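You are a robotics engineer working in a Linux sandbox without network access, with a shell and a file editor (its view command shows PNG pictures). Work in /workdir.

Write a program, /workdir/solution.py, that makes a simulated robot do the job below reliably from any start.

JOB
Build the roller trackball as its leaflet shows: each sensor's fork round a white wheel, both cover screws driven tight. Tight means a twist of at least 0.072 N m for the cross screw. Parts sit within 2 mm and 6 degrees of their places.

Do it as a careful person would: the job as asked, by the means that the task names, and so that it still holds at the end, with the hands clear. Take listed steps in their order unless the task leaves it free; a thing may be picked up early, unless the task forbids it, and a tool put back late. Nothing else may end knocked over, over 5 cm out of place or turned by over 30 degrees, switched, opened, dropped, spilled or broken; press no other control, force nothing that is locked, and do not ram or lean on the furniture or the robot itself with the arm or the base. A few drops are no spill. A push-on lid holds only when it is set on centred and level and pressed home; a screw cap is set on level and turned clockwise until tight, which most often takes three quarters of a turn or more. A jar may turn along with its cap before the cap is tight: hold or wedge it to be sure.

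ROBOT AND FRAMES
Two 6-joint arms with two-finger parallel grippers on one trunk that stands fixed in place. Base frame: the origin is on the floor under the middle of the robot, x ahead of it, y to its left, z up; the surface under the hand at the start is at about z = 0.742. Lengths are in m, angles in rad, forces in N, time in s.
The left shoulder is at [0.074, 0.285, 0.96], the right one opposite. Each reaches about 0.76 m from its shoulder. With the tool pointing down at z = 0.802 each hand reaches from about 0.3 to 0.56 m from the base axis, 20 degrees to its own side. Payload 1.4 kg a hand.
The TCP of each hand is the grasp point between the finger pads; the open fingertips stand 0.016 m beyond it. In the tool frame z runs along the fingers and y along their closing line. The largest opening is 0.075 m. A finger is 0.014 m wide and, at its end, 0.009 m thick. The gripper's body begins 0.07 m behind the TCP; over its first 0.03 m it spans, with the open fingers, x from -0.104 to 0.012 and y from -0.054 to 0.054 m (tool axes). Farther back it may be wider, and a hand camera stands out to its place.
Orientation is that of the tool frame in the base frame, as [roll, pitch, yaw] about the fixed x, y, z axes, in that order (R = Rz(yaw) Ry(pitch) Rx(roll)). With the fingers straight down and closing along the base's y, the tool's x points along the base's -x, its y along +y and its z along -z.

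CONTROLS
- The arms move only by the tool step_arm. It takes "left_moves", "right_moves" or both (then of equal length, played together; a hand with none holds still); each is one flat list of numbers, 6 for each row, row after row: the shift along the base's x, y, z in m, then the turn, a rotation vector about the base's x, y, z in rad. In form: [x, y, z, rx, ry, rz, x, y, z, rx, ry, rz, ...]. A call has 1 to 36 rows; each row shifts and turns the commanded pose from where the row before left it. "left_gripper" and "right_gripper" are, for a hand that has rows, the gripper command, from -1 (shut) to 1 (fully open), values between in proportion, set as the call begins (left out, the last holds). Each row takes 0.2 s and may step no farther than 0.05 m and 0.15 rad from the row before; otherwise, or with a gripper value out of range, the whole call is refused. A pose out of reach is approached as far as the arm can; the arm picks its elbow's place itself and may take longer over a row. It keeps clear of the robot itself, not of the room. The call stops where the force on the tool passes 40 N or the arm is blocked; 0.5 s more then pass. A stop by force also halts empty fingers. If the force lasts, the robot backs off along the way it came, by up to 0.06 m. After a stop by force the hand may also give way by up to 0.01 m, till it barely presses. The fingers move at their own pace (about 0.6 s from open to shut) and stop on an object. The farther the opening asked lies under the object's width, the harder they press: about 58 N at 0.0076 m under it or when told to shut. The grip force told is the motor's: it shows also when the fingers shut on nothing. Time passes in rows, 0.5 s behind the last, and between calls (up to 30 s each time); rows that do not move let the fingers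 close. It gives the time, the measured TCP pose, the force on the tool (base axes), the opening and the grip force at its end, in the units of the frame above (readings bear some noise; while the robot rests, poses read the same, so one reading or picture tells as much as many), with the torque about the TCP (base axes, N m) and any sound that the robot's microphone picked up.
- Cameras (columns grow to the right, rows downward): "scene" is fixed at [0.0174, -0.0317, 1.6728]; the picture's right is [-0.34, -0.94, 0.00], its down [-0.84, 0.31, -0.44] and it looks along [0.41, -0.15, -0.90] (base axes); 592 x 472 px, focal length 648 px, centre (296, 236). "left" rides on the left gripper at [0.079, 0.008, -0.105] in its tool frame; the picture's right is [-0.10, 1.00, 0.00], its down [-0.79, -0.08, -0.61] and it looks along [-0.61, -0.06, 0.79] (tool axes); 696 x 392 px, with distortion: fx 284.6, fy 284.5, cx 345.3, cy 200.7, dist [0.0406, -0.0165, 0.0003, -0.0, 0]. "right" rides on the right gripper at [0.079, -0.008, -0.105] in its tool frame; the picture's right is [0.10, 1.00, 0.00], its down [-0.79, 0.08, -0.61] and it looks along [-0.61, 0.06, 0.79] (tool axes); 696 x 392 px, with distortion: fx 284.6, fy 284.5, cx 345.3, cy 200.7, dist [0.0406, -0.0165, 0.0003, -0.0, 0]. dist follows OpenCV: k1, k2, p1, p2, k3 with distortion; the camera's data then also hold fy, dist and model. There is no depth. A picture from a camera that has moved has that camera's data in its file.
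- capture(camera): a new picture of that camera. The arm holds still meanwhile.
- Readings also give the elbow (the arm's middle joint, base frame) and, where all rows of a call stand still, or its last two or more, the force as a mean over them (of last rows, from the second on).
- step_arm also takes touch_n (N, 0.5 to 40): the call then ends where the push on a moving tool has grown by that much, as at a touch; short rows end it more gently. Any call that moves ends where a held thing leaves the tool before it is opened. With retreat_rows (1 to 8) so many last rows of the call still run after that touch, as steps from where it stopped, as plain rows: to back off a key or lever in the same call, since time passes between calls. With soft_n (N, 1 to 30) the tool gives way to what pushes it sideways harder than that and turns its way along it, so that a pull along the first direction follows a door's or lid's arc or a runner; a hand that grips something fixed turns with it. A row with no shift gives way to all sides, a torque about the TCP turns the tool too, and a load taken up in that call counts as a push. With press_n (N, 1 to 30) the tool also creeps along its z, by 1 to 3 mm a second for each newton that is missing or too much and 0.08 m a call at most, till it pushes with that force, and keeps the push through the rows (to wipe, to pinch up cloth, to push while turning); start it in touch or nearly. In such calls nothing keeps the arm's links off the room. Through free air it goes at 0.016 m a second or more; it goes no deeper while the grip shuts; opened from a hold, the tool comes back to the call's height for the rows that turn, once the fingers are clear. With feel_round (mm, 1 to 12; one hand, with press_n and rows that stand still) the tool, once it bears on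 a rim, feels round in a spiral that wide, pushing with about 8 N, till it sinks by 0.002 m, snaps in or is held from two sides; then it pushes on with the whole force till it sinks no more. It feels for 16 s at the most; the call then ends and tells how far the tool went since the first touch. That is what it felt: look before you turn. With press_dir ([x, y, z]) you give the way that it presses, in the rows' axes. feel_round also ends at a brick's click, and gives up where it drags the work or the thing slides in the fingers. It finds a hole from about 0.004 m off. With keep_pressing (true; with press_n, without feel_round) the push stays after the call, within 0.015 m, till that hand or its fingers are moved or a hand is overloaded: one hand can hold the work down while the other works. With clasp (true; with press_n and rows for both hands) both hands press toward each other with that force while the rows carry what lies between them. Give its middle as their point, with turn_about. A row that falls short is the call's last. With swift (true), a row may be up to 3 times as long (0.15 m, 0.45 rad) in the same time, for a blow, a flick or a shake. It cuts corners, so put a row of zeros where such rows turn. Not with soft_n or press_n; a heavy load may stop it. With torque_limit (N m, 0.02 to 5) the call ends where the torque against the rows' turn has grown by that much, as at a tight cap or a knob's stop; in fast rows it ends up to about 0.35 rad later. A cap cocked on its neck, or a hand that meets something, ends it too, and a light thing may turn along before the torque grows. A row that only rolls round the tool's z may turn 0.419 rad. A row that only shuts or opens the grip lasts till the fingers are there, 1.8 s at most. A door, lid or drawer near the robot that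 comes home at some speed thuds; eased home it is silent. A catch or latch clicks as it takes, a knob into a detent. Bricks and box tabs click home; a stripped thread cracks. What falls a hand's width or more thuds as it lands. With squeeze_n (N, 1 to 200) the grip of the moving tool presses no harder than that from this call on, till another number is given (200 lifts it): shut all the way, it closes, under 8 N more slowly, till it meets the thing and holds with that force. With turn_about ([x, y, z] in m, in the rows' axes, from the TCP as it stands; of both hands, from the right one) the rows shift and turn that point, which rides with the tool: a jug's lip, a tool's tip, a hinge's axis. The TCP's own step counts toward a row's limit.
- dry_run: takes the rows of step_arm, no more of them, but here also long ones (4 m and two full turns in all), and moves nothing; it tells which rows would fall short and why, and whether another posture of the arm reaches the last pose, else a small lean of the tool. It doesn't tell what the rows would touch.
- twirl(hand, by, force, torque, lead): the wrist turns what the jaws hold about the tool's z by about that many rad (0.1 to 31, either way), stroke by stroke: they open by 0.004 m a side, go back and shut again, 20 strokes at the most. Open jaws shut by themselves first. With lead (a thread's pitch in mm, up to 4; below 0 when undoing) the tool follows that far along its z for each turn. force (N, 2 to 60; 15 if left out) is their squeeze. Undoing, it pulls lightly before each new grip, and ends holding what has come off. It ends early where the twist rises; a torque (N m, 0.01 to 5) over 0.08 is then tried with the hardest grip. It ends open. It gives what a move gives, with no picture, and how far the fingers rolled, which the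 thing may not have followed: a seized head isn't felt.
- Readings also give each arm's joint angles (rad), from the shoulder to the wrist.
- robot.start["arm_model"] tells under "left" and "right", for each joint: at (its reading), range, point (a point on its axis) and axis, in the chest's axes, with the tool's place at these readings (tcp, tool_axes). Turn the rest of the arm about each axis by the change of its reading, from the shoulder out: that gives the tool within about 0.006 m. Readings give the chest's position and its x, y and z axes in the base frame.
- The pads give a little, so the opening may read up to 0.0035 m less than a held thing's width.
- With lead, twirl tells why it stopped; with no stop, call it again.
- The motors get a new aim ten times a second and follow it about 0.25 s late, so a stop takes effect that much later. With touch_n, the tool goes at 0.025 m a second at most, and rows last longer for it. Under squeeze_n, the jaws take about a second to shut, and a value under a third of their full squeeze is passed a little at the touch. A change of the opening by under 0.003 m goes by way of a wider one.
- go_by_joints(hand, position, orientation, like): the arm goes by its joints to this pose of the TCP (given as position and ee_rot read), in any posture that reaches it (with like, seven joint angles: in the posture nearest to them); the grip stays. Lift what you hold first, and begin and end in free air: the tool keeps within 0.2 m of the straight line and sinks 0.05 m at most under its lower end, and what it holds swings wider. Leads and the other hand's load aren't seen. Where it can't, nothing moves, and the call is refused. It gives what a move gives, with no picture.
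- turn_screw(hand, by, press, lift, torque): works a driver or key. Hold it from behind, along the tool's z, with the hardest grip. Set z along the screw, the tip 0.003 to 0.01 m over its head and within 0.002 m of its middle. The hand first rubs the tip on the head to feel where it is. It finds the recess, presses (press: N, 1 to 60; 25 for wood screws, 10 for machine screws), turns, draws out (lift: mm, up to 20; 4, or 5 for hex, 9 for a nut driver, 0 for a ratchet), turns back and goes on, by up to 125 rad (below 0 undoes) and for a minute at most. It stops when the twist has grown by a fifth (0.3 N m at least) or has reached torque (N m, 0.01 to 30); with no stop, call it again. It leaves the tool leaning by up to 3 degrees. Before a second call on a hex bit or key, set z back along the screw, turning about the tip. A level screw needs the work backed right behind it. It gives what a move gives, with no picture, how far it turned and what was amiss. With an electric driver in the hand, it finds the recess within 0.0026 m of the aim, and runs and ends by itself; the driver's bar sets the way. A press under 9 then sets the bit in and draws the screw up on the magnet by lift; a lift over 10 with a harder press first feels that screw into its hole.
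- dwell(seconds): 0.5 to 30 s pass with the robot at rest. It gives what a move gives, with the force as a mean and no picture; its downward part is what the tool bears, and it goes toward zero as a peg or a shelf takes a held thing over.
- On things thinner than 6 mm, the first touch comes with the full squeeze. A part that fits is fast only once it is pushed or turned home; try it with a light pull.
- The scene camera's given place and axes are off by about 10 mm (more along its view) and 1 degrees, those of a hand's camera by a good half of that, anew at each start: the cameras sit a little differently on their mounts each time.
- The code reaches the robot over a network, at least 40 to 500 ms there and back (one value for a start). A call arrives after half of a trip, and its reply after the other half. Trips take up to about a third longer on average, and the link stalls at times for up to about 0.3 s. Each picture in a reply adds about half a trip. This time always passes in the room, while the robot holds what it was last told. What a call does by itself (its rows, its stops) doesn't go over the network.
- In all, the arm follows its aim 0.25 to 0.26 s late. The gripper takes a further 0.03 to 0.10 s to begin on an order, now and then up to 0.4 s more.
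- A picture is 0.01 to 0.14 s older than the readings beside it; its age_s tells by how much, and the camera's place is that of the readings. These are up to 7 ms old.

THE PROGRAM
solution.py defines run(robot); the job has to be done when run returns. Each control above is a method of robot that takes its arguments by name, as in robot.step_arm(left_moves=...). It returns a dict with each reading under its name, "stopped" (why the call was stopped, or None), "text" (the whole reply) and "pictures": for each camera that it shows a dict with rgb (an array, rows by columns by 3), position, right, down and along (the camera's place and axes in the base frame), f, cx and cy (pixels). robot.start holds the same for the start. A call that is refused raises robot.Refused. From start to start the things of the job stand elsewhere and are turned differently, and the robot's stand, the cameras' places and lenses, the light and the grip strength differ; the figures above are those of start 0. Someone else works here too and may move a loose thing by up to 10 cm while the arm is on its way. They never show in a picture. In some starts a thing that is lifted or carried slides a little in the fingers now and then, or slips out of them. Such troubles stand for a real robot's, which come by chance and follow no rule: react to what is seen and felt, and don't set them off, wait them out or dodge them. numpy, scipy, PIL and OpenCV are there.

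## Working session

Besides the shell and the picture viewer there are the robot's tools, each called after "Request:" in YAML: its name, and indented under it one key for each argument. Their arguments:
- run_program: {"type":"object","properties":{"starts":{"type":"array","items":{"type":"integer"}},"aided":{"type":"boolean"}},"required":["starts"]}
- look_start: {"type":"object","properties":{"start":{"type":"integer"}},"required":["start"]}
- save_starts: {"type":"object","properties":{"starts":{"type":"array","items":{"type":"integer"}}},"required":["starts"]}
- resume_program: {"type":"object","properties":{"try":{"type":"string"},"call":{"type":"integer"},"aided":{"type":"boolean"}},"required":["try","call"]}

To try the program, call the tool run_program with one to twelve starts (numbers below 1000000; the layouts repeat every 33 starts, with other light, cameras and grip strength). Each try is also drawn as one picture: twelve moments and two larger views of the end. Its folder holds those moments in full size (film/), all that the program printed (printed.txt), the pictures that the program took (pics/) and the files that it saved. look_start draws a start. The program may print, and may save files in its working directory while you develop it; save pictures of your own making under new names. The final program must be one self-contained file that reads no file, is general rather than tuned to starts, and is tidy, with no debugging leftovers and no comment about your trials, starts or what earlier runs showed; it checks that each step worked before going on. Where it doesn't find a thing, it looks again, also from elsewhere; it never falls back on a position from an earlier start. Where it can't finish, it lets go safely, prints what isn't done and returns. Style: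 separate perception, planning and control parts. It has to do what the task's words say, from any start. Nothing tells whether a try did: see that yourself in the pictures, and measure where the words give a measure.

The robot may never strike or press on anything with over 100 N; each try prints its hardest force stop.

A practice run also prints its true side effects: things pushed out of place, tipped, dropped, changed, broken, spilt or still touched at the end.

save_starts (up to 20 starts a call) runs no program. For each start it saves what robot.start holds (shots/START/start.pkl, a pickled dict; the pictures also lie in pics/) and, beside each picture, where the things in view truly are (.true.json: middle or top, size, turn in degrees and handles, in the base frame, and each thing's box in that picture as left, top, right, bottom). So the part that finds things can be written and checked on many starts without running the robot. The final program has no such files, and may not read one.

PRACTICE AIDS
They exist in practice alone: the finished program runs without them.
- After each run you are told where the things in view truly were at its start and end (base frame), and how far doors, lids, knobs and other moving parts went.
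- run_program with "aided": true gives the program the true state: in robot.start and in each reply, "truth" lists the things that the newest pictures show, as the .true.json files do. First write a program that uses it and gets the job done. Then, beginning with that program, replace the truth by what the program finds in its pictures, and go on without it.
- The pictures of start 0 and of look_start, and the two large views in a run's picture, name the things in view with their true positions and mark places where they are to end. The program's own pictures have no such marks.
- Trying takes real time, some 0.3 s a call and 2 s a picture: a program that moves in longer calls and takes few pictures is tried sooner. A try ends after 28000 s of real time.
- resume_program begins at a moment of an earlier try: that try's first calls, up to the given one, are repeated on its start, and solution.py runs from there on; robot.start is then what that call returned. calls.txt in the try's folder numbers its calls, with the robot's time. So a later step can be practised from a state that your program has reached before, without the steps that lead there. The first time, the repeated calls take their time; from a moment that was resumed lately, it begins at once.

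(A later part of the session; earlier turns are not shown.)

View /workdir/tmp/a.png

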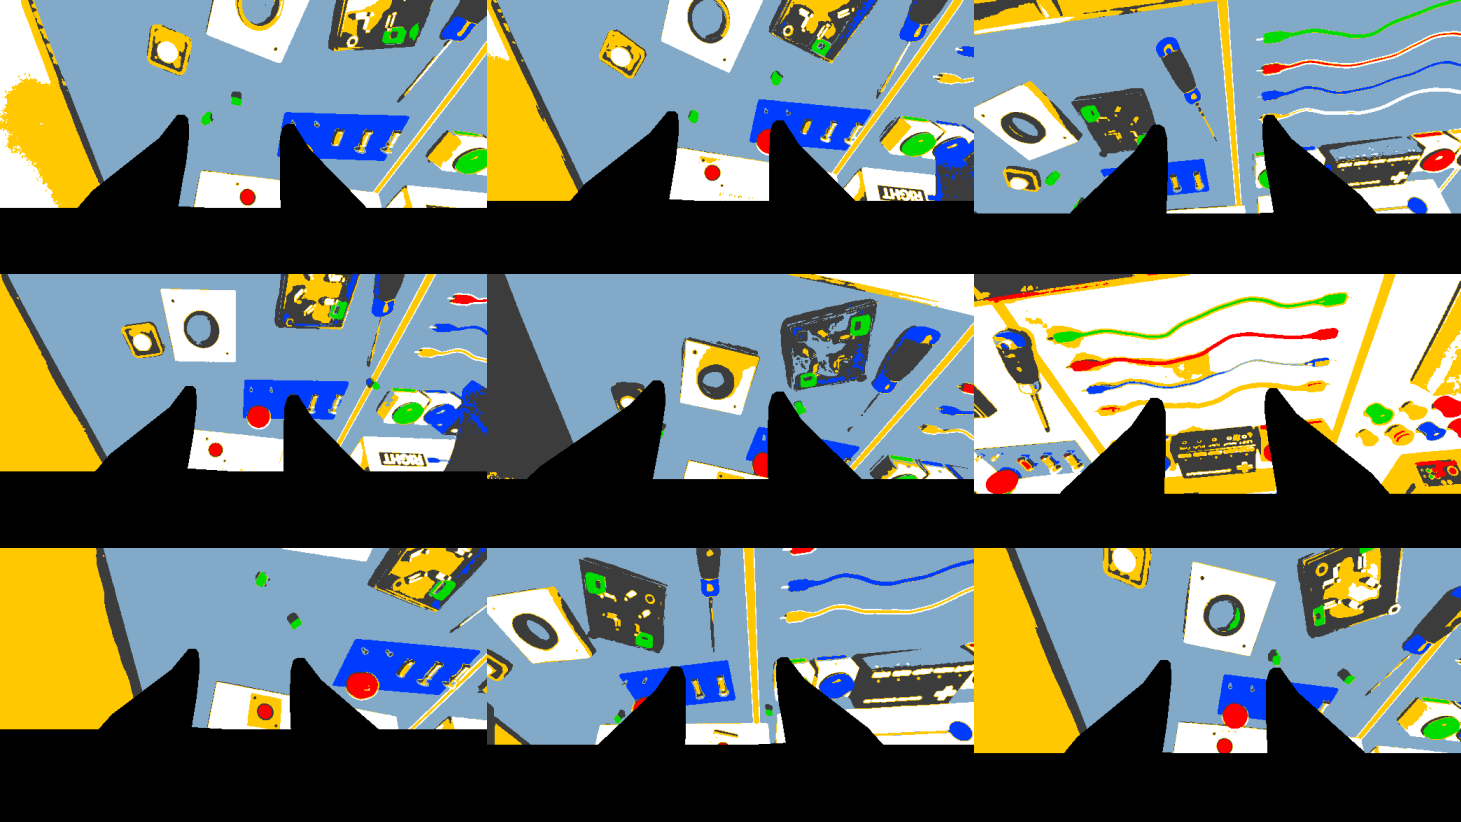

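```bash
cd /workdir; ls; ls src dev tmp runs
```

```text
dev
pics
runs
shots
solution.py
src
start0
tmp
dev:
__pycache__
cal_f.py
cal_h.py
cal_r.py
cal_s.py
data.py
ex.py
kin.py
kinerr.py
lib.py
models.py

runs:
003_start11
004_start0
005_start0
005_start1
006_start0
006_start1
007_start0
007_start17
007_start2
007_start8
008_start0
008_start1
008_start11
008_start3
008_start4
008_start5
008_start6
008_start7
009_start11
010_start3
011_start3
012_start0
012_start11
012_start12
012_start15
012_start16
012_start2
012_start20
012_start21
012_start24
012_start30
013_start0
013_start11
013_start16
014_start20
014_start9

src:
a_geometry.py
b_shapes.py
c_chain.py
d_match.py
e_world.py
f_search.py

tmp:
__pycache__
a.png
b.png
c.png
c.txt
calc.pkl
cald.pkl
calf.pkl
calh.pkl
calh2.pkl
calr.pkl
cals.pkl
d.png
d.txt
m0.png
m18.png
m27.png
m9.png
mo20.pkl
mo9.pkl
mont.py
obs.pkl
s.png
t1.py
t2.py
t3.py
t4.py
t5.py
t6.py
t7.py
t8.py
t9.py
tab.py
v1.py
v2.py
x_motion.py
```

```bash
cd /workdir; cat src/a_geometry.py src/b_shapes.py
```

```text
"""Builds the roller trackball.

The file has four parts: geometry (frames and the shapes of the things), perception
(fitting those shapes to the hand cameras' pictures), planning (grasps, reach, clearance)
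and control (moving the soft arms, and the steps of the job).
Poses are 4 x 4 matrices in metres; shapes are written down in millimetres.
"""
import functools
import itertools

import cv2
import numpy as np
from scipy.optimize import least_squares
from scipy.spatial import ConvexHull
from scipy.spatial.transform import Rotation

MM = 1e-3
DEG = np.pi / 180
TABLE = 0.742
HANDS = ("left", "right")
UP = np.array([0.0, 0.0, 1.0])


# ======================================================================================
# Geometry
# ======================================================================================

def skew(v):
    return np.array([[0, -v[2], v[1]], [v[2], 0, -v[0]], [-v[1], v[0], 0]])


def rotation(vector):
    angle = np.linalg.norm(vector)
    if angle < 1e-12:
        return np.eye(3)
    k = skew(np.asarray(vector) / angle)
    return np.eye(3) + np.sin(angle) * k + (1 - np.cos(angle)) * k @ k


def turn_of(matrix):
    """The rotation vector of a rotation matrix (or of a pose)."""
    return Rotation.from_matrix(matrix[:3, :3]).as_rotvec()


def pose(position=(0, 0, 0), matrix=np.eye(3)):
    result = np.eye(4)
    result[:3, :3] = matrix
    result[:3, 3] = position
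    return result


def shift(x=0.0, y=0.0, z=0.0):
    return pose((x, y, z))


def turn(x=0.0, y=0.0, z=0.0):
    return pose(matrix=rotation((x, y, z)))


def flat(x, y, yaw, z=TABLE):
    return pose((x, y, z), rotation((0, 0, yaw)))


def inverse(frame):
    return pose(-frame[:3, :3].T @ frame[:3, 3], frame[:3, :3].T)


def apply(frame, points):
    return np.asarray(points) @ frame[:3, :3].T + frame[:3, 3]


def nudge(step):
    """The pose of a six-vector: shift, then rotation vector."""
    return pose(step[:3], rotation(step[3:6]))


def step_of(frame):
    return np.r_[frame[:3, 3], turn_of(frame)]


def gap_between(start, end):
    """Shift and turn, in the base's axes, that take one pose to another."""
    return np.r_[end[:3, 3] - start[:3, 3], turn_of(end[:3, :3] @ start[:3, :3].T)]


def moved_by(frame, step):
    return pose(frame[:3, 3] + step[:3], rotation(step[3:6]) @ frame[:3, :3])


def blend(start, end, share):
    return moved_by(start, gap_between(start, end) * share)


def adjoint(frame):
    """The matrix that carries a small step from a frame's own axes into its parent's."""
    matrix = frame[:3, :3]
    return np.block([[matrix, skew(frame[:3, 3]) @ matrix], [np.zeros((3, 3)), matrix]])


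def yaw_of(frame):
    return np.arctan2(frame[1, 0], frame[0, 0])


def wrap(angle, period=2 * np.pi):
    return (angle + period / 2) % period - period / 2


def unit(vector):
    return vector / np.linalg.norm(vector, axis=-1, keepdims=True)


class Shape:
    """A union of convex pieces, each given as (corner points in mm, material)."""

    def __init__(self, pieces, spacing=1.5):
        self.pieces, self.materials = pieces, [material for _, material in pieces]
        self.corners = np.vstack([points for points, _ in pieces]) * MM
        self.planes, self.middles, self.radii = [], [], []
        ends, shares, faces = [], [], []
        first = 0
        for points, _ in pieces:
            points = np.asarray(points, float) * MM
            hull = ConvexHull(points)
            self.planes.append(np.unique(hull.equations.round(7), axis=0))
            self.middles.append((points.min(0) + points.max(0)) / 2)
            self.radii.append(np.linalg.norm(points - self.middles[-1], axis=1).max())
            for face, neighbours in enumerate(hull.neighbors):
                for corner, other in enumerate(neighbours):
                    normals = hull.equations[[face, other], :3]
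                    if other < face or normals[0] @ normals[1] > 0.99999:
                        continue
                    a, b = np.delete(hull.simplices[face], corner)
                    count = max(1, int(np.linalg.norm(points[a] - points[b]) / MM / spacing + 0.37))
                    ends += [(first + a, first + b)] * count
                    shares += list((np.arange(count) + 0.5) / count)
                    faces += [normals] * count
            first += len(points)
        self.middles, self.radii = np.array(self.middles), np.array(self.radii)
        self.ends, self.shares, self.faces = np.array(ends), np.array(shares)[:, None], np.array(faces)
        a, b = self.corners[self.ends[:, 0]], self.corners[self.ends[:, 1]]
        self.points, self.tangents = a + (b - a) * self.shares, unit(b - a)
        self.sharp = (self.faces[:, 0] * self.faces[:, 1]).sum(1) < 0.85

    def outline(self, eye):
        """Indices of the edge points that face the eye: creases and silhouettes."""
        facing = np.einsum("nkj,nj->nk", self.faces, eye - self.points) > 0
        return np.flatnonzero((facing[:, 0] != facing[:, 1]) | (facing[:, 0] & self.sharp))

    def cast(self, eye, rays):
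        """For unit rays from the eye: distance, piece and normal of the first hit."""
        depth = np.full(len(rays), np.inf)
        piece = np.full(len(rays), -1)
        normal = np.zeros((len(rays), 3))
        offsets = self.middles - eye
        near = (offsets ** 2).sum(1)[:, None] - (offsets @ rays.T) ** 2 < self.radii[:, None] ** 2
        for index in np.flatnonzero(near.any(1)):
            chosen, planes = np.flatnonzero(near[index]), self.planes[index]
            slope = rays[chosen] @ planes[:, :3].T + 1e-12
            reach = -(planes[:, :3] @ eye + planes[:, 3]) / slope
            entries = np.where(slope < 0, reach, -np.inf)
            face = entries.argmax(1)
            entry = entries[np.arange(len(chosen)), face]
            hit = (entry < np.where(slope > 0, reach, np.inf).min(1)) & (entry > 0) & (entry < depth[chosen])
            chosen = chosen[hit]
            depth[chosen], piece[chosen], normal[chosen] = entry[hit], index, planes[face[hit], :3]
        return depth, piece, normal


def box(xs, ys, zs, material):
    return np.array(list(itertools.product(xs, ys, zs)), float), material


def rod(stations, material, axis=2, at=(0, 0), sides=20):
    """A turned piece along one axis, from (place on the axis, radius) stations."""
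    angles = np.arange(sides) * 2 * np.pi / sides
    grow = 2 / (1 + np.cos(np.pi / sides))
    points = np.array([(at[0] + grow * radius * np.cos(a), at[1] + grow * radius * np.sin(a), place)
                       for place, radius in stations for a in angles])
    return np.roll(points, (axis + 1) % 3, axis=1), material


def wall(inner, outer, span, foot, top, bevel, material):
    """A wall across x whose top is bevelled (by width and depth) toward its inner face."""
    way = np.sign(outer - inner)
    profile = [(inner, foot), (outer, foot), (outer, top), (inner + way * bevel[0], top), (inner, top - bevel[1])]
    return np.array([(x, y, z) for x, z in profile for y in span], float), material


def placed(pieces, x=0.0, y=0.0, z=0.0, yaw=0.0):
    frame = flat(x, y, yaw * DEG, z)
    return [(apply(frame, points), material) for points, material in pieces]


def mirrored(pieces):
    """The pieces reflected in the housing's diagonal."""
    return [(points[:, [1, 0, 2]] * [-1, -1, 1], material) for points, material in pieces]
COLOURS = {name: np.array(rgb, float) for name, rgb in dict(
    table=(.55, .65, .68), grey=(.33, .33, .35), white=(.85, .85, .82), green=(.1, .55, .22),
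    black=(.06, .06, .06), finger=(.13, .13, .13), steel=(.62, .6, .56), seal=(.5, .08, .1),
    brass=(.8, .6, .15), blue=(.2, .4, .68), red=(.8, .08, .1), cream=(.92, .88, .78),
    ring=(.18, .18, .18), hollow=(.3, .36, .38), rubber=(.16, .14, .12), handle=(.15, .28, .62),
    chrome=(np.nan, np.nan, np.nan)).items()}


def cradle(floor, drop, material):
    """The pair of bearing seats that carries a roller along x."""
    side = [wall(7.95, 10.48, (-16.4, -12.0), floor, 18.95 - drop, (1.05, 1.3), material)]
    seat = [box((12.0, 16.4), (-7.95, 7.95), (floor, 10.3 - drop), material),
            wall(16.57, 18.9, (-7.04, 7.04), floor, 14.6 - drop, (0.8, 1.2), material)]
    seat += placed(side, yaw=90) + [(points * [1, -1, 1], material) for points, _ in placed(side, yaw=90)]
    return seat + placed(seat, yaw=180)


def housing_pieces():
    pieces = [box((-55, 55), (-55, 55), (0, 6.1), "grey")]
    socket = []
    for yaw, inner, half in ((0, 8.42, 7.9), (90, 5.38, 10.94), (180, 8.42, 7.9), (270, 5.38, 10.94)):
        pieces += placed([box((50.3, 56), (-56, 56), (0, 21.7), "grey"),
                          box((50.3, 53), (-53, 53), (21.7, 25.4), "grey")], yaw=yaw)
        top = 11.06 if yaw == 270 else 17.0
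        socket += placed([wall(inner, inner + 2.52, (-half, half), 6.1, top, (0.9, 0.9), "green")], yaw=yaw)
    for at in SCREW_HOLES:
        pieces += [rod([(6.1, 7), (41, 7)], "grey", at=at), rod([(40, 3.1), (41.02, 3.1)], "black", at=at, sides=12)]
    half = placed(cradle(6.1, 0, "white"), 0, 24) + placed(socket, 27, 41)
    return pieces + half + mirrored(half) + placed(cradle(6.1, 0, "white"), 16.97, -16.97, yaw=45)


def rest_pieces():
    pieces = [box((-112, 112), (-52, 52), (0, 5), "blue")]
    for x in REST_CRADLES:
        pieces += placed(cradle(5, 1.05, "blue"), x, -11.75, yaw=90)
    return pieces + [rod([(5, 6), (12, 6)], "blue", at=at) for at in REST_POSTS]


def roller_pieces(drum):
    pieces = [rod([(-12.15, 5.8), (12.15, 5.8)], drum, 0)]
    for way in (1, -1):
        pieces += [rod([(way * 12.15, 7.1), (way * 16.1, 7.1)], "steel", 0),
                   rod([(way * 12.12, 6.6), (way * 16.13, 6.6)], "seal", 0),
                   rod([(way * 14.0, 3.5), (way * 16.16, 3.5)], "steel", 0, sides=12)]
    return pieces


def cover_pieces():
    holes = [rod([(22, 2.9), (23.12, 2.9)], "black", at=at, sides=12) for at in SCREW_HOLES]
    return holes + [box((-56, 56), (-56, 56), (0, 23.1), "cream"), rod([(23.1, 28.9), (31.2, 28.9)], "ring", sides=32),
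                    rod([(23.1, 22.5), (31.22, 22.5)], "hollow", sides=32)]


def ball_pieces():
    return [rod([(25.2 * np.sin(a), 25.2 * np.cos(a)) for a in np.linspace(-1.45, 1.45, 15)], "red", sides=28)]


def finger_pieces(opening):
    """Both fingers in the tool's frame, at an opening in mm."""
    tip = [(3.44, 0.05, 15.05), (-6.09, 0.05, 14.87), (5.38, 2.35, 16.05), (-6.09, 2.35, 13.87),
           (-18.61, -0.05, -0.12), (-16.61, 3.35, -0.12)]
    knee = [(4.54, 2, -9.39), (4.24, 7.5, -9.39), (-27.1, 0.56, -9.39), (-19.1, 7.5, -9.39)]
    root = [(5, 3, -50), (-64.28, 3.23, -50), (5.7, 23.2, -50.3), (-52.3, 20, -50.3), (4, 26, -60),
            (-52.3, 23, -60), (4, 6, -58), (-64.28, 6, -58)]
    return [((np.array(points) + [0, opening / 2, 0]) * [1, way, 1], "finger")
            for way in (1, -1) for points in (tip + knee, knee + root)]


@functools.lru_cache(maxsize=None)
def jaws(opening):
    """The fingers and the palm, at an opening in mm."""
    return Shape(finger_pieces(opening) + [box((-104, 12), (-54, 54), (-100, -60), "finger")], 2)


SCREW_HOLES = ((41.05, -41.05), (-41.05, 41.05))
REST_CRADLES = (-92.55, -41.24, 9.88)
REST_POSTS = ((56.3, -39.85), (98.3, -39.85))
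COVER_FOOT = 21.7
BALL_HEIGHT = 37.7

HOUSING = Shape(housing_pieces())
REST = Shape(rest_pieces())
COVER = Shape(cover_pieces())
BALL = Shape(ball_pieces(), 3)
CLOSED = Shape([box((-56, 56), (-56, 56), (0, COVER_FOOT), "grey")] + placed(cover_pieces(), z=COVER_FOOT)
               + placed(ball_pieces(), z=BALL_HEIGHT))
IDLER = Shape(roller_pieces("brass"), 1)
ENCODER = Shape(roller_pieces("steel") + [rod([(16.1, 2.2), (26, 2.2)], "steel", 0, sides=12),
                                          rod([(26, 10.15), (28, 10.15)], "white", 0, sides=24)], 1)
SENSOR = Shape([box((-8, 8), (-4.8, 2.75), (0, 27.1), "black"), box((-8, 8), (2.75, 4.8), (0, 27.7), "green"),
                box((-7, 7), (-4.8, 2.75), (27.1, 27.9), "green"), box((2.4, 6.2), (-11.2, -4.8), (8, 16.5), "black"),
                box((-6.2, -2.4), (-11.2, -4.8), (8, 16.5), "black")], 1)
SCREW = Shape([rod([(-4, 4.5), (-0.8, 4.5), (0, 3.9)], "chrome", sides=14),
               rod([(-20, 2.5), (-4, 2.5)], "chrome", sides=10)], 1)
DRIVER = Shape([rod([(102, 0.8), (97.9, 3.05), (86.2, 3.05)], "rubber", 0, sides=10),
                rod([(86.2, 3.05), (-0.7, 3.05)], "chrome", 0, sides=10),
                rod([(-0.7, 7.2), (-1.9, 11.2), (-6.9, 13.35), (-19.3, 11.9)], "handle", 0),
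                rod([(-19.3, 11.9), (-24.7, 12.7)], "handle", 0),
                rod([(-24.7, 12.7), (-42, 15.9), (-56, 16.2), (-85.6, 16.3)], "rubber", 0),
                rod([(-85.6, 16.3), (-95, 15.9), (-100.2, 11), (-101.5, 8.6)], "handle", 0)], 2)


def spot(x, y, z, yaw=0.0):
    """A level pose from millimetres and degrees."""
    return flat(x * MM, y * MM, yaw * DEG, z * MM)


# Where the parts wait on the blue rest, and where they belong in the housing.
ROLLER_RESTS = [spot(x, -11.75, 17.2, 90) for x in REST_CRADLES]
SCREW_RESTS = [spot(x, y, 25.5) for x, y in REST_POSTS]
BALL_REST = spot(78.3, 24.2, 32.6)
ENCODER_SEATS = [spot(0, 24, 17.8), spot(-24, 0, 17.8, -90)]
IDLER_SEAT = spot(16.97, -16.97, 17.8, 45)
SENSOR_SEATS = [spot(27, 41, 6.1), spot(-41, -27, 6.1, 90)]
BALL_SEAT = spot(0, 0, BALL_HEIGHT)
COVER_SEAT = spot(0, 0, COVER_FOOT)
```

```bash
cd /workdir; cat src/c_chain.py src/d_match.py
```

```text
def turns_about(axis, angles):
    k = skew(axis)
    return np.eye(3) + np.sin(angles)[..., None, None] * k + (1 - np.cos(angles))[..., None, None] * (k @ k)


def dot(a, b):
    return (a * b).sum(-1)


def angle_about(axis, a, b):
    return np.arctan2(dot(axis, np.cross(a, b)), dot(a, b))


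class Chain:
    """An arm's kinematics: a base yaw, three parallel pitch joints, a wrist yaw and a roll."""

    JOINTS = [0, 1, 3, 4, 5, 6]

    def __init__(self, model, chest):
        self.zero = np.array(model["at"])[self.JOINTS]
        self.limits = np.array(model["range"])[self.JOINTS]
        self.points = np.array(model["point"])[self.JOINTS] + chest
        self.axes = unit(np.array(model["axis"])[self.JOINTS])
        self.tool = pose(np.array(model["tcp"]) + chest, Rotation.from_matrix(np.array(model["tool_axes"]).T).as_matrix())
        self.base = self.points[0] * [1, 1, 0]
        wrist = self.points[5] + self.axes[5] * dot(self.points[4] - self.points[5], self.axes[5])
        self.wrist = apply(inverse(self.tool), wrist)
        self.shoulder = np.array([np.linalg.norm((self.points[1] - self.base)[:2]), self.points[1, 2]])
        self.links = np.linalg.norm(np.diff(self.points[1:4], axis=0), axis=1)
        side, across = self.plane(self.tool, wrist)[1:]
        self.knuckle = np.array([across, np.cross(across, side)]) @ (self.points[3] - wrist)
        self.signs = np.sign(dot(self.axes, np.array([UP, side, side, side, across, self.tool[:3, 2]])))
        self.origin = self.angles(self.tool)
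        self.limits[2, 0] = self.zero[2] - self.origin[2] + 0.2

    def plane(self, tool, wrist):
        """The arm's plane (outward and sideways) and the wrist yaw's axis."""
        outward = unit((wrist - self.base) * [1, 1, 0])
        side = np.cross(UP, outward)
        return outward, side, unit(np.cross(tool[..., :3, 2], side))

    def angles(self, tool):
        wrist = tool[..., :3, :3] @ self.wrist + tool[..., :3, 3]
        outward, side, across = self.plane(tool, wrist)
        knuckle = wrist + self.knuckle[0] * across + self.knuckle[1] * np.cross(across, side)
        reach = dot(knuckle - self.base, outward) - self.shoulder[0] + 1j * (knuckle[..., 2] - self.shoulder[1])
        upper, fore = self.links
        cosine = (np.abs(reach) ** 2 - upper ** 2 - fore ** 2) / (2 * upper * fore)
        elbow = np.arccos(np.clip(cosine, -1, 1))
        lift = -np.angle(reach * np.conj(upper + fore * np.exp(-1j * elbow)))
        return np.stack([np.arctan2(outward[..., 1], outward[..., 0]), lift, elbow,
                         angle_about(side, outward, across) - lift - elbow,
                         angle_about(across, side, tool[..., :3, 2]),
                         angle_about(tool[..., :3, 2], across, -tool[..., :3, 0])], -1)

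    def solve(self, tool):
        """Joint angles for one pose or many; they lie beyond their limits where it is out of reach."""
        joints = self.zero + self.signs * (self.angles(tool) - self.origin)
        middle = self.limits.mean(1)
        return middle + wrap(joints - middle)

    def forward(self, joints):
        """The tool's pose, and each joint's point and axis, for one set of angles or many."""
        matrix, offset = np.eye(3), np.zeros(np.shape(joints)[:-1] + (3,))
        points, axes = [], []
        for index, (point, axis) in enumerate(zip(self.points, self.axes)):
            points.append(matrix @ point + offset)
            matrix = matrix @ turns_about(axis, (joints - self.zero)[..., index])
            offset = points[-1] - matrix @ point
            axes.append(matrix @ axis)
        tool = np.zeros(offset.shape[:-1] + (4, 4)) + np.eye(4)
        tool[..., :3, :3], tool[..., :3, 3] = matrix @ self.tool[:3, :3], matrix @ self.tool[:3, 3] + offset
        return tool, np.stack(points, -2), np.stack(axes, -2)

    def tool_at(self, joints):
        return self.forward(joints)[0]

    def jacobian(self, joints):
        tool, points, axes = self.forward(joints)
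        return np.vstack([np.cross(axes, tool[:3, 3] - points).T, axes.T])

    def leeway(self, joints):
        """How far the nearest joint is from its limit; negative where out of reach."""
        return np.minimum(joints - self.limits[:, 0], self.limits[:, 1] - joints).min(-1)




# ======================================================================================
# Perception
# ======================================================================================

class Picture:
    """A hand camera's picture, with its colours scaled so that the table has its usual tint."""

    def __init__(self, data, gain=np.ones(3)):
        self.rgb = data["rgb"].astype(np.float32) / 255 * np.float32(gain)
        self.focal = np.array([data["f"], data.get("fy", data["f"])])
        self.centre = np.array([data["cx"], data["cy"]])
        self.distortion = np.array(data.get("dist", np.zeros(5)), float)
        self.height, self.width = self.rgb.shape[:2]
        self.softened = {}

    def project(self, points):
        """Pixels of points that are given in the camera's frame."""
        x, y = (points[..., :2] / np.maximum(points[..., 2:], 1e-3)).T
        k1, k2, p1, p2, k3 = self.distortion
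        r2 = np.minimum(x * x + y * y, 3.0)
        scale = 1 + r2 * (k1 + r2 * (k2 + r2 * k3))
        bent = np.array([x * scale + 2 * p1 * x * y + p2 * (r2 + 2 * x * x),
                         y * scale + 2 * p2 * x * y + p1 * (r2 + 2 * y * y)])
        return bent.T * self.focal + self.centre

    def rays(self, pixels):
        """Unit rays, in the camera's frame, through pixels."""
        pixels = np.asarray(pixels, float).reshape(-1, 2)
        rays = np.c_[(pixels - self.centre) / self.focal, np.ones(len(pixels))]
        for _ in range(4):
            rays[:, :2] += (pixels - self.project(rays)) / self.focal
        return unit(rays)

    def holds(self, pixels, margin=3):
        return ((pixels > margin) & (pixels < [self.width - 1 - margin, self.height - 1 - margin])).all(-1)

    def sample(self, pixels, blur=0.0):
        """Colours at a two-dimensional array of pixels."""
        if blur not in self.softened:
            self.softened[blur] = cv2.GaussianBlur(self.rgb, (0, 0), blur) if blur else self.rgb
        return cv2.remap(self.softened[blur], pixels.astype(np.float32), None, cv2.INTER_LINEAR,
                         borderMode=cv2.BORDER_REPLICATE)


def cast_into(bodies, rays, up):
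    """Depth and expected colour along camera rays; bodies are (shape, pose in the camera's frame)."""
    depth = np.full(len(rays), np.inf)
    colour = np.tile(COLOURS["table"], (len(rays), 1))
    for shape, frame in bodies:
        reach, piece, normal = shape.cast(inverse(frame)[:3, 3], rays @ frame[:3, :3])
        hit = reach < depth
        light = 0.55 + 0.45 * np.clip(normal[hit] @ (up @ frame[:3, :3]), 0, 1)
        depth[hit] = reach[hit]
        colour[hit] = np.array([COLOURS[name] for name in shape.materials])[piece[hit]] * light[:, None]
    return depth, colour


class Edges:
    """The edges that a shape should show in a picture, with the change of colour across each."""

    def __init__(self, picture, shape, frame, others, up):
        self.picture = picture
        index = shape.outline(inverse(frame)[:3, 3])
        points = apply(frame, shape.points[index])
        tangents = shape.tangents[index] @ frame[:3, :3].T
        sideways = np.cross(tangents, unit(points))
        keep = (points[:, 2] > 0.02) & picture.holds(picture.project(points)) & (np.linalg.norm(sideways, axis=1) > 0.2)
        index, points, tangents, sideways = index[keep], points[keep], tangents[keep], unit(sideways[keep])
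        rays, count = unit(points), len(points)
        aside = sideways * 0.7 / picture.focal[0]
        depth, colour = cast_into([(shape, frame)] + list(others),
                                  unit(np.vstack([rays, rays - aside, rays + aside])), up)
        before, after = colour[count:2 * count], colour[2 * count:]
        change = (after - before) / (0.25 + (after + before).mean(1, keepdims=True) / 2)
        change = change + 1.0 * (change - change.mean(1, keepdims=True))
        shiny = np.isnan(change[:, 0])
        depth = depth.reshape(3, count) - np.linalg.norm(points, axis=1)
        stepped = np.abs(np.minimum(depth[1], 1) - np.minimum(depth[2], 1)) > 1.5 * MM
        plain = np.isnan(before[:, 0]) != np.isnan(after[:, 0])
        keep = (depth[0] > -0.15 * MM) & np.where(shiny, stepped | plain, np.linalg.norm(change, axis=1) > 0.42)
        self.index, self.shiny = index[keep], shiny[keep]
        self.change = unit(np.where(shiny[:, None], 1.0, change)[keep])
        self.points = shape.points[self.index]
        self.pixels = picture.project(points[keep])
        along = unit(picture.project(points[keep] + 1e-4 * tangents[keep]) - self.pixels)
        self.normals = np.c_[-along[:, 1], along[:, 0]]
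        flip = ((picture.project(points[keep] + 1e-4 * sideways[keep]) - self.pixels) * self.normals).sum(1) < 0
        self.normals[flip] *= -1

    def response(self, reach, blur):
        """How well the picture shows each edge, at offsets along its normal."""
        offsets = np.arange(-reach - 1, reach + 1.01, 0.5)
        line = self.pixels[:, None] + offsets[None, :, None] * self.normals[:, None]
        along = self.normals[:, None, ::-1] * [1, -1]
        profile = sum(self.picture.sample(line + k * along, blur) for k in (-0.9, 0, 0.9)) / 3
        slope = (profile[:, 2:] - profile[:, :-2]) * (1 + blur) / (0.25 + profile.mean((1, 2)))[:, None, None]
        response = np.einsum("nkc,nc->nk", slope, self.change)
        response[self.shiny] = np.linalg.norm(slope[self.shiny], axis=2)
        return offsets[1:-1], response

    def search(self, reach, blur):
        """Finds each edge's nearest strong match: sets its offset (pixels) and its weight."""
        offsets, response = self.response(reach, blur)
        left, middle, right = response[:, :-2], response[:, 1:-1], response[:, 2:]
        merit = np.where((middle >= left) & (middle > right), np.clip(middle, 0, 0.6), 0)
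        best = (merit * np.exp(-0.5 * (offsets[1:-1] / (0.7 * reach)) ** 2)).argmax(1)
        rows = np.arange(len(best))
        left, middle, right = left[rows, best], middle[rows, best], right[rows, best]
        self.offsets = offsets[1:-1][best] + np.clip(0.25 * (right - left) / np.maximum(2 * middle - left - right, 1e-6), -0.5, 0.5)
        self.weights = np.clip((merit[rows, best] - 0.04) / 0.16, 0, 1)
        self.targets = self.pixels + self.offsets[:, None] * self.normals

    def best_shift(self, reach):
        """The shift of the whole outline, in pixels, at which the picture agrees with it most."""
        offsets, response = self.response(int(1.42 * reach) + 1, 1.0)
        response = np.clip(response, -0.1, 0.3)
        grid = np.array(list(itertools.product(np.arange(-reach, reach + 0.1), repeat=2)))
        column = np.rint((self.normals @ grid.T - offsets[0]) * 2).astype(int)
        merit = np.take_along_axis(response, column, 1).sum(0)
        return grid[(merit * (1 - 0.1 * (grid ** 2).sum(1) / reach ** 2)).argmax()]

    def misfit(self, frame):
        """Residuals (pixels) at a pose, and their derivatives by a step in the shape's own frame."""
        points = apply(frame, self.points)
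        residuals = ((self.picture.project(points) - self.targets) * self.normals).sum(1)
        scaled = self.normals * self.picture.focal / points[:, 2:]
        gradient = np.c_[scaled, -(scaled * points[:, :2]).sum(1) / points[:, 2]] @ frame[:3, :3]
        return residuals, np.c_[gradient, np.cross(self.points, gradient)]


class Fit:
    """A shape's pose in a camera's frame, how sure it is, and what share of its edges was found."""

    def __init__(self, frame, information=np.zeros((6, 6)), share=0.0, count=0):
        self.frame, self.information, self.share, self.count = frame, information, share, count


def fit_shape(picture, shape, guess, spread, others=(), up=None, reach=6, start=None):
    """Refines a guessed pose; spread is its uncertainty (six values or a covariance, own frame)."""
    up = guess[:3, 2] if up is None else up
    prior = np.linalg.inv(np.diag(np.square(spread)) if np.ndim(spread) == 1 else spread)
    frame, swell = guess if start is None else start, 0.0
    for stage, (width, blur) in enumerate([(4, 1.0), (2.5, 0.6), (1.5, 0.0), (1.5, 0.0)]):
        edges = Edges(picture, shape, frame, others, up)
        if len(edges.index) < 8:
            return Fit(guess)
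        slid = np.zeros(len(edges.index))
        if stage == 0 and reach > 2:
            slide = edges.best_shift(reach)
            edges.pixels, slid = edges.pixels + slide, edges.normals @ slide
        edges.search(width, blur)
        polarity = np.where(edges.shiny, 0, edges.change.sum(1) / np.sqrt(3))
        noise = 0.25 * np.sqrt(1 + len(edges.index) / 25) * (1 + blur)
        for iteration in range(5):
            residuals, slopes = edges.misfit(frame)
            residuals = residuals + swell * polarity
            judged = residuals + slid if iteration == 0 else residuals
            weights = edges.weights / (1 + (judged / (0.3 * width)) ** 2) ** 2 / noise ** 2
            slopes = np.c_[slopes, polarity]
            normal = slopes.T @ (slopes * weights[:, None])
            pull = slopes.T @ (residuals * weights) + np.r_[prior @ step_of(inverse(guess) @ frame), swell * 25]
            normal[6, 6] += 25
            information = normal[:6, :6] - np.outer(normal[6, :6], normal[6, :6]) / normal[6, 6]
            normal[:6, :6] += prior
            step = -np.linalg.solve(normal, pull)
            frame, swell = frame @ nudge(step), swell + step[6]
    found = edges.weights * (np.abs(residuals) < 0.8)
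    return Fit(frame, information, found.mean(), found.sum())


def refit(picture, shape, guess, spread, others, up, reach, start=None):
    """Fits once with a wide search and, where that was wide, again from its result."""
    fit = fit_shape(picture, shape, guess, spread, others, up, reach, start)
    return fit_shape(picture, shape, guess, spread, others, up, 3, fit.frame) if reach > 4 else fit
```

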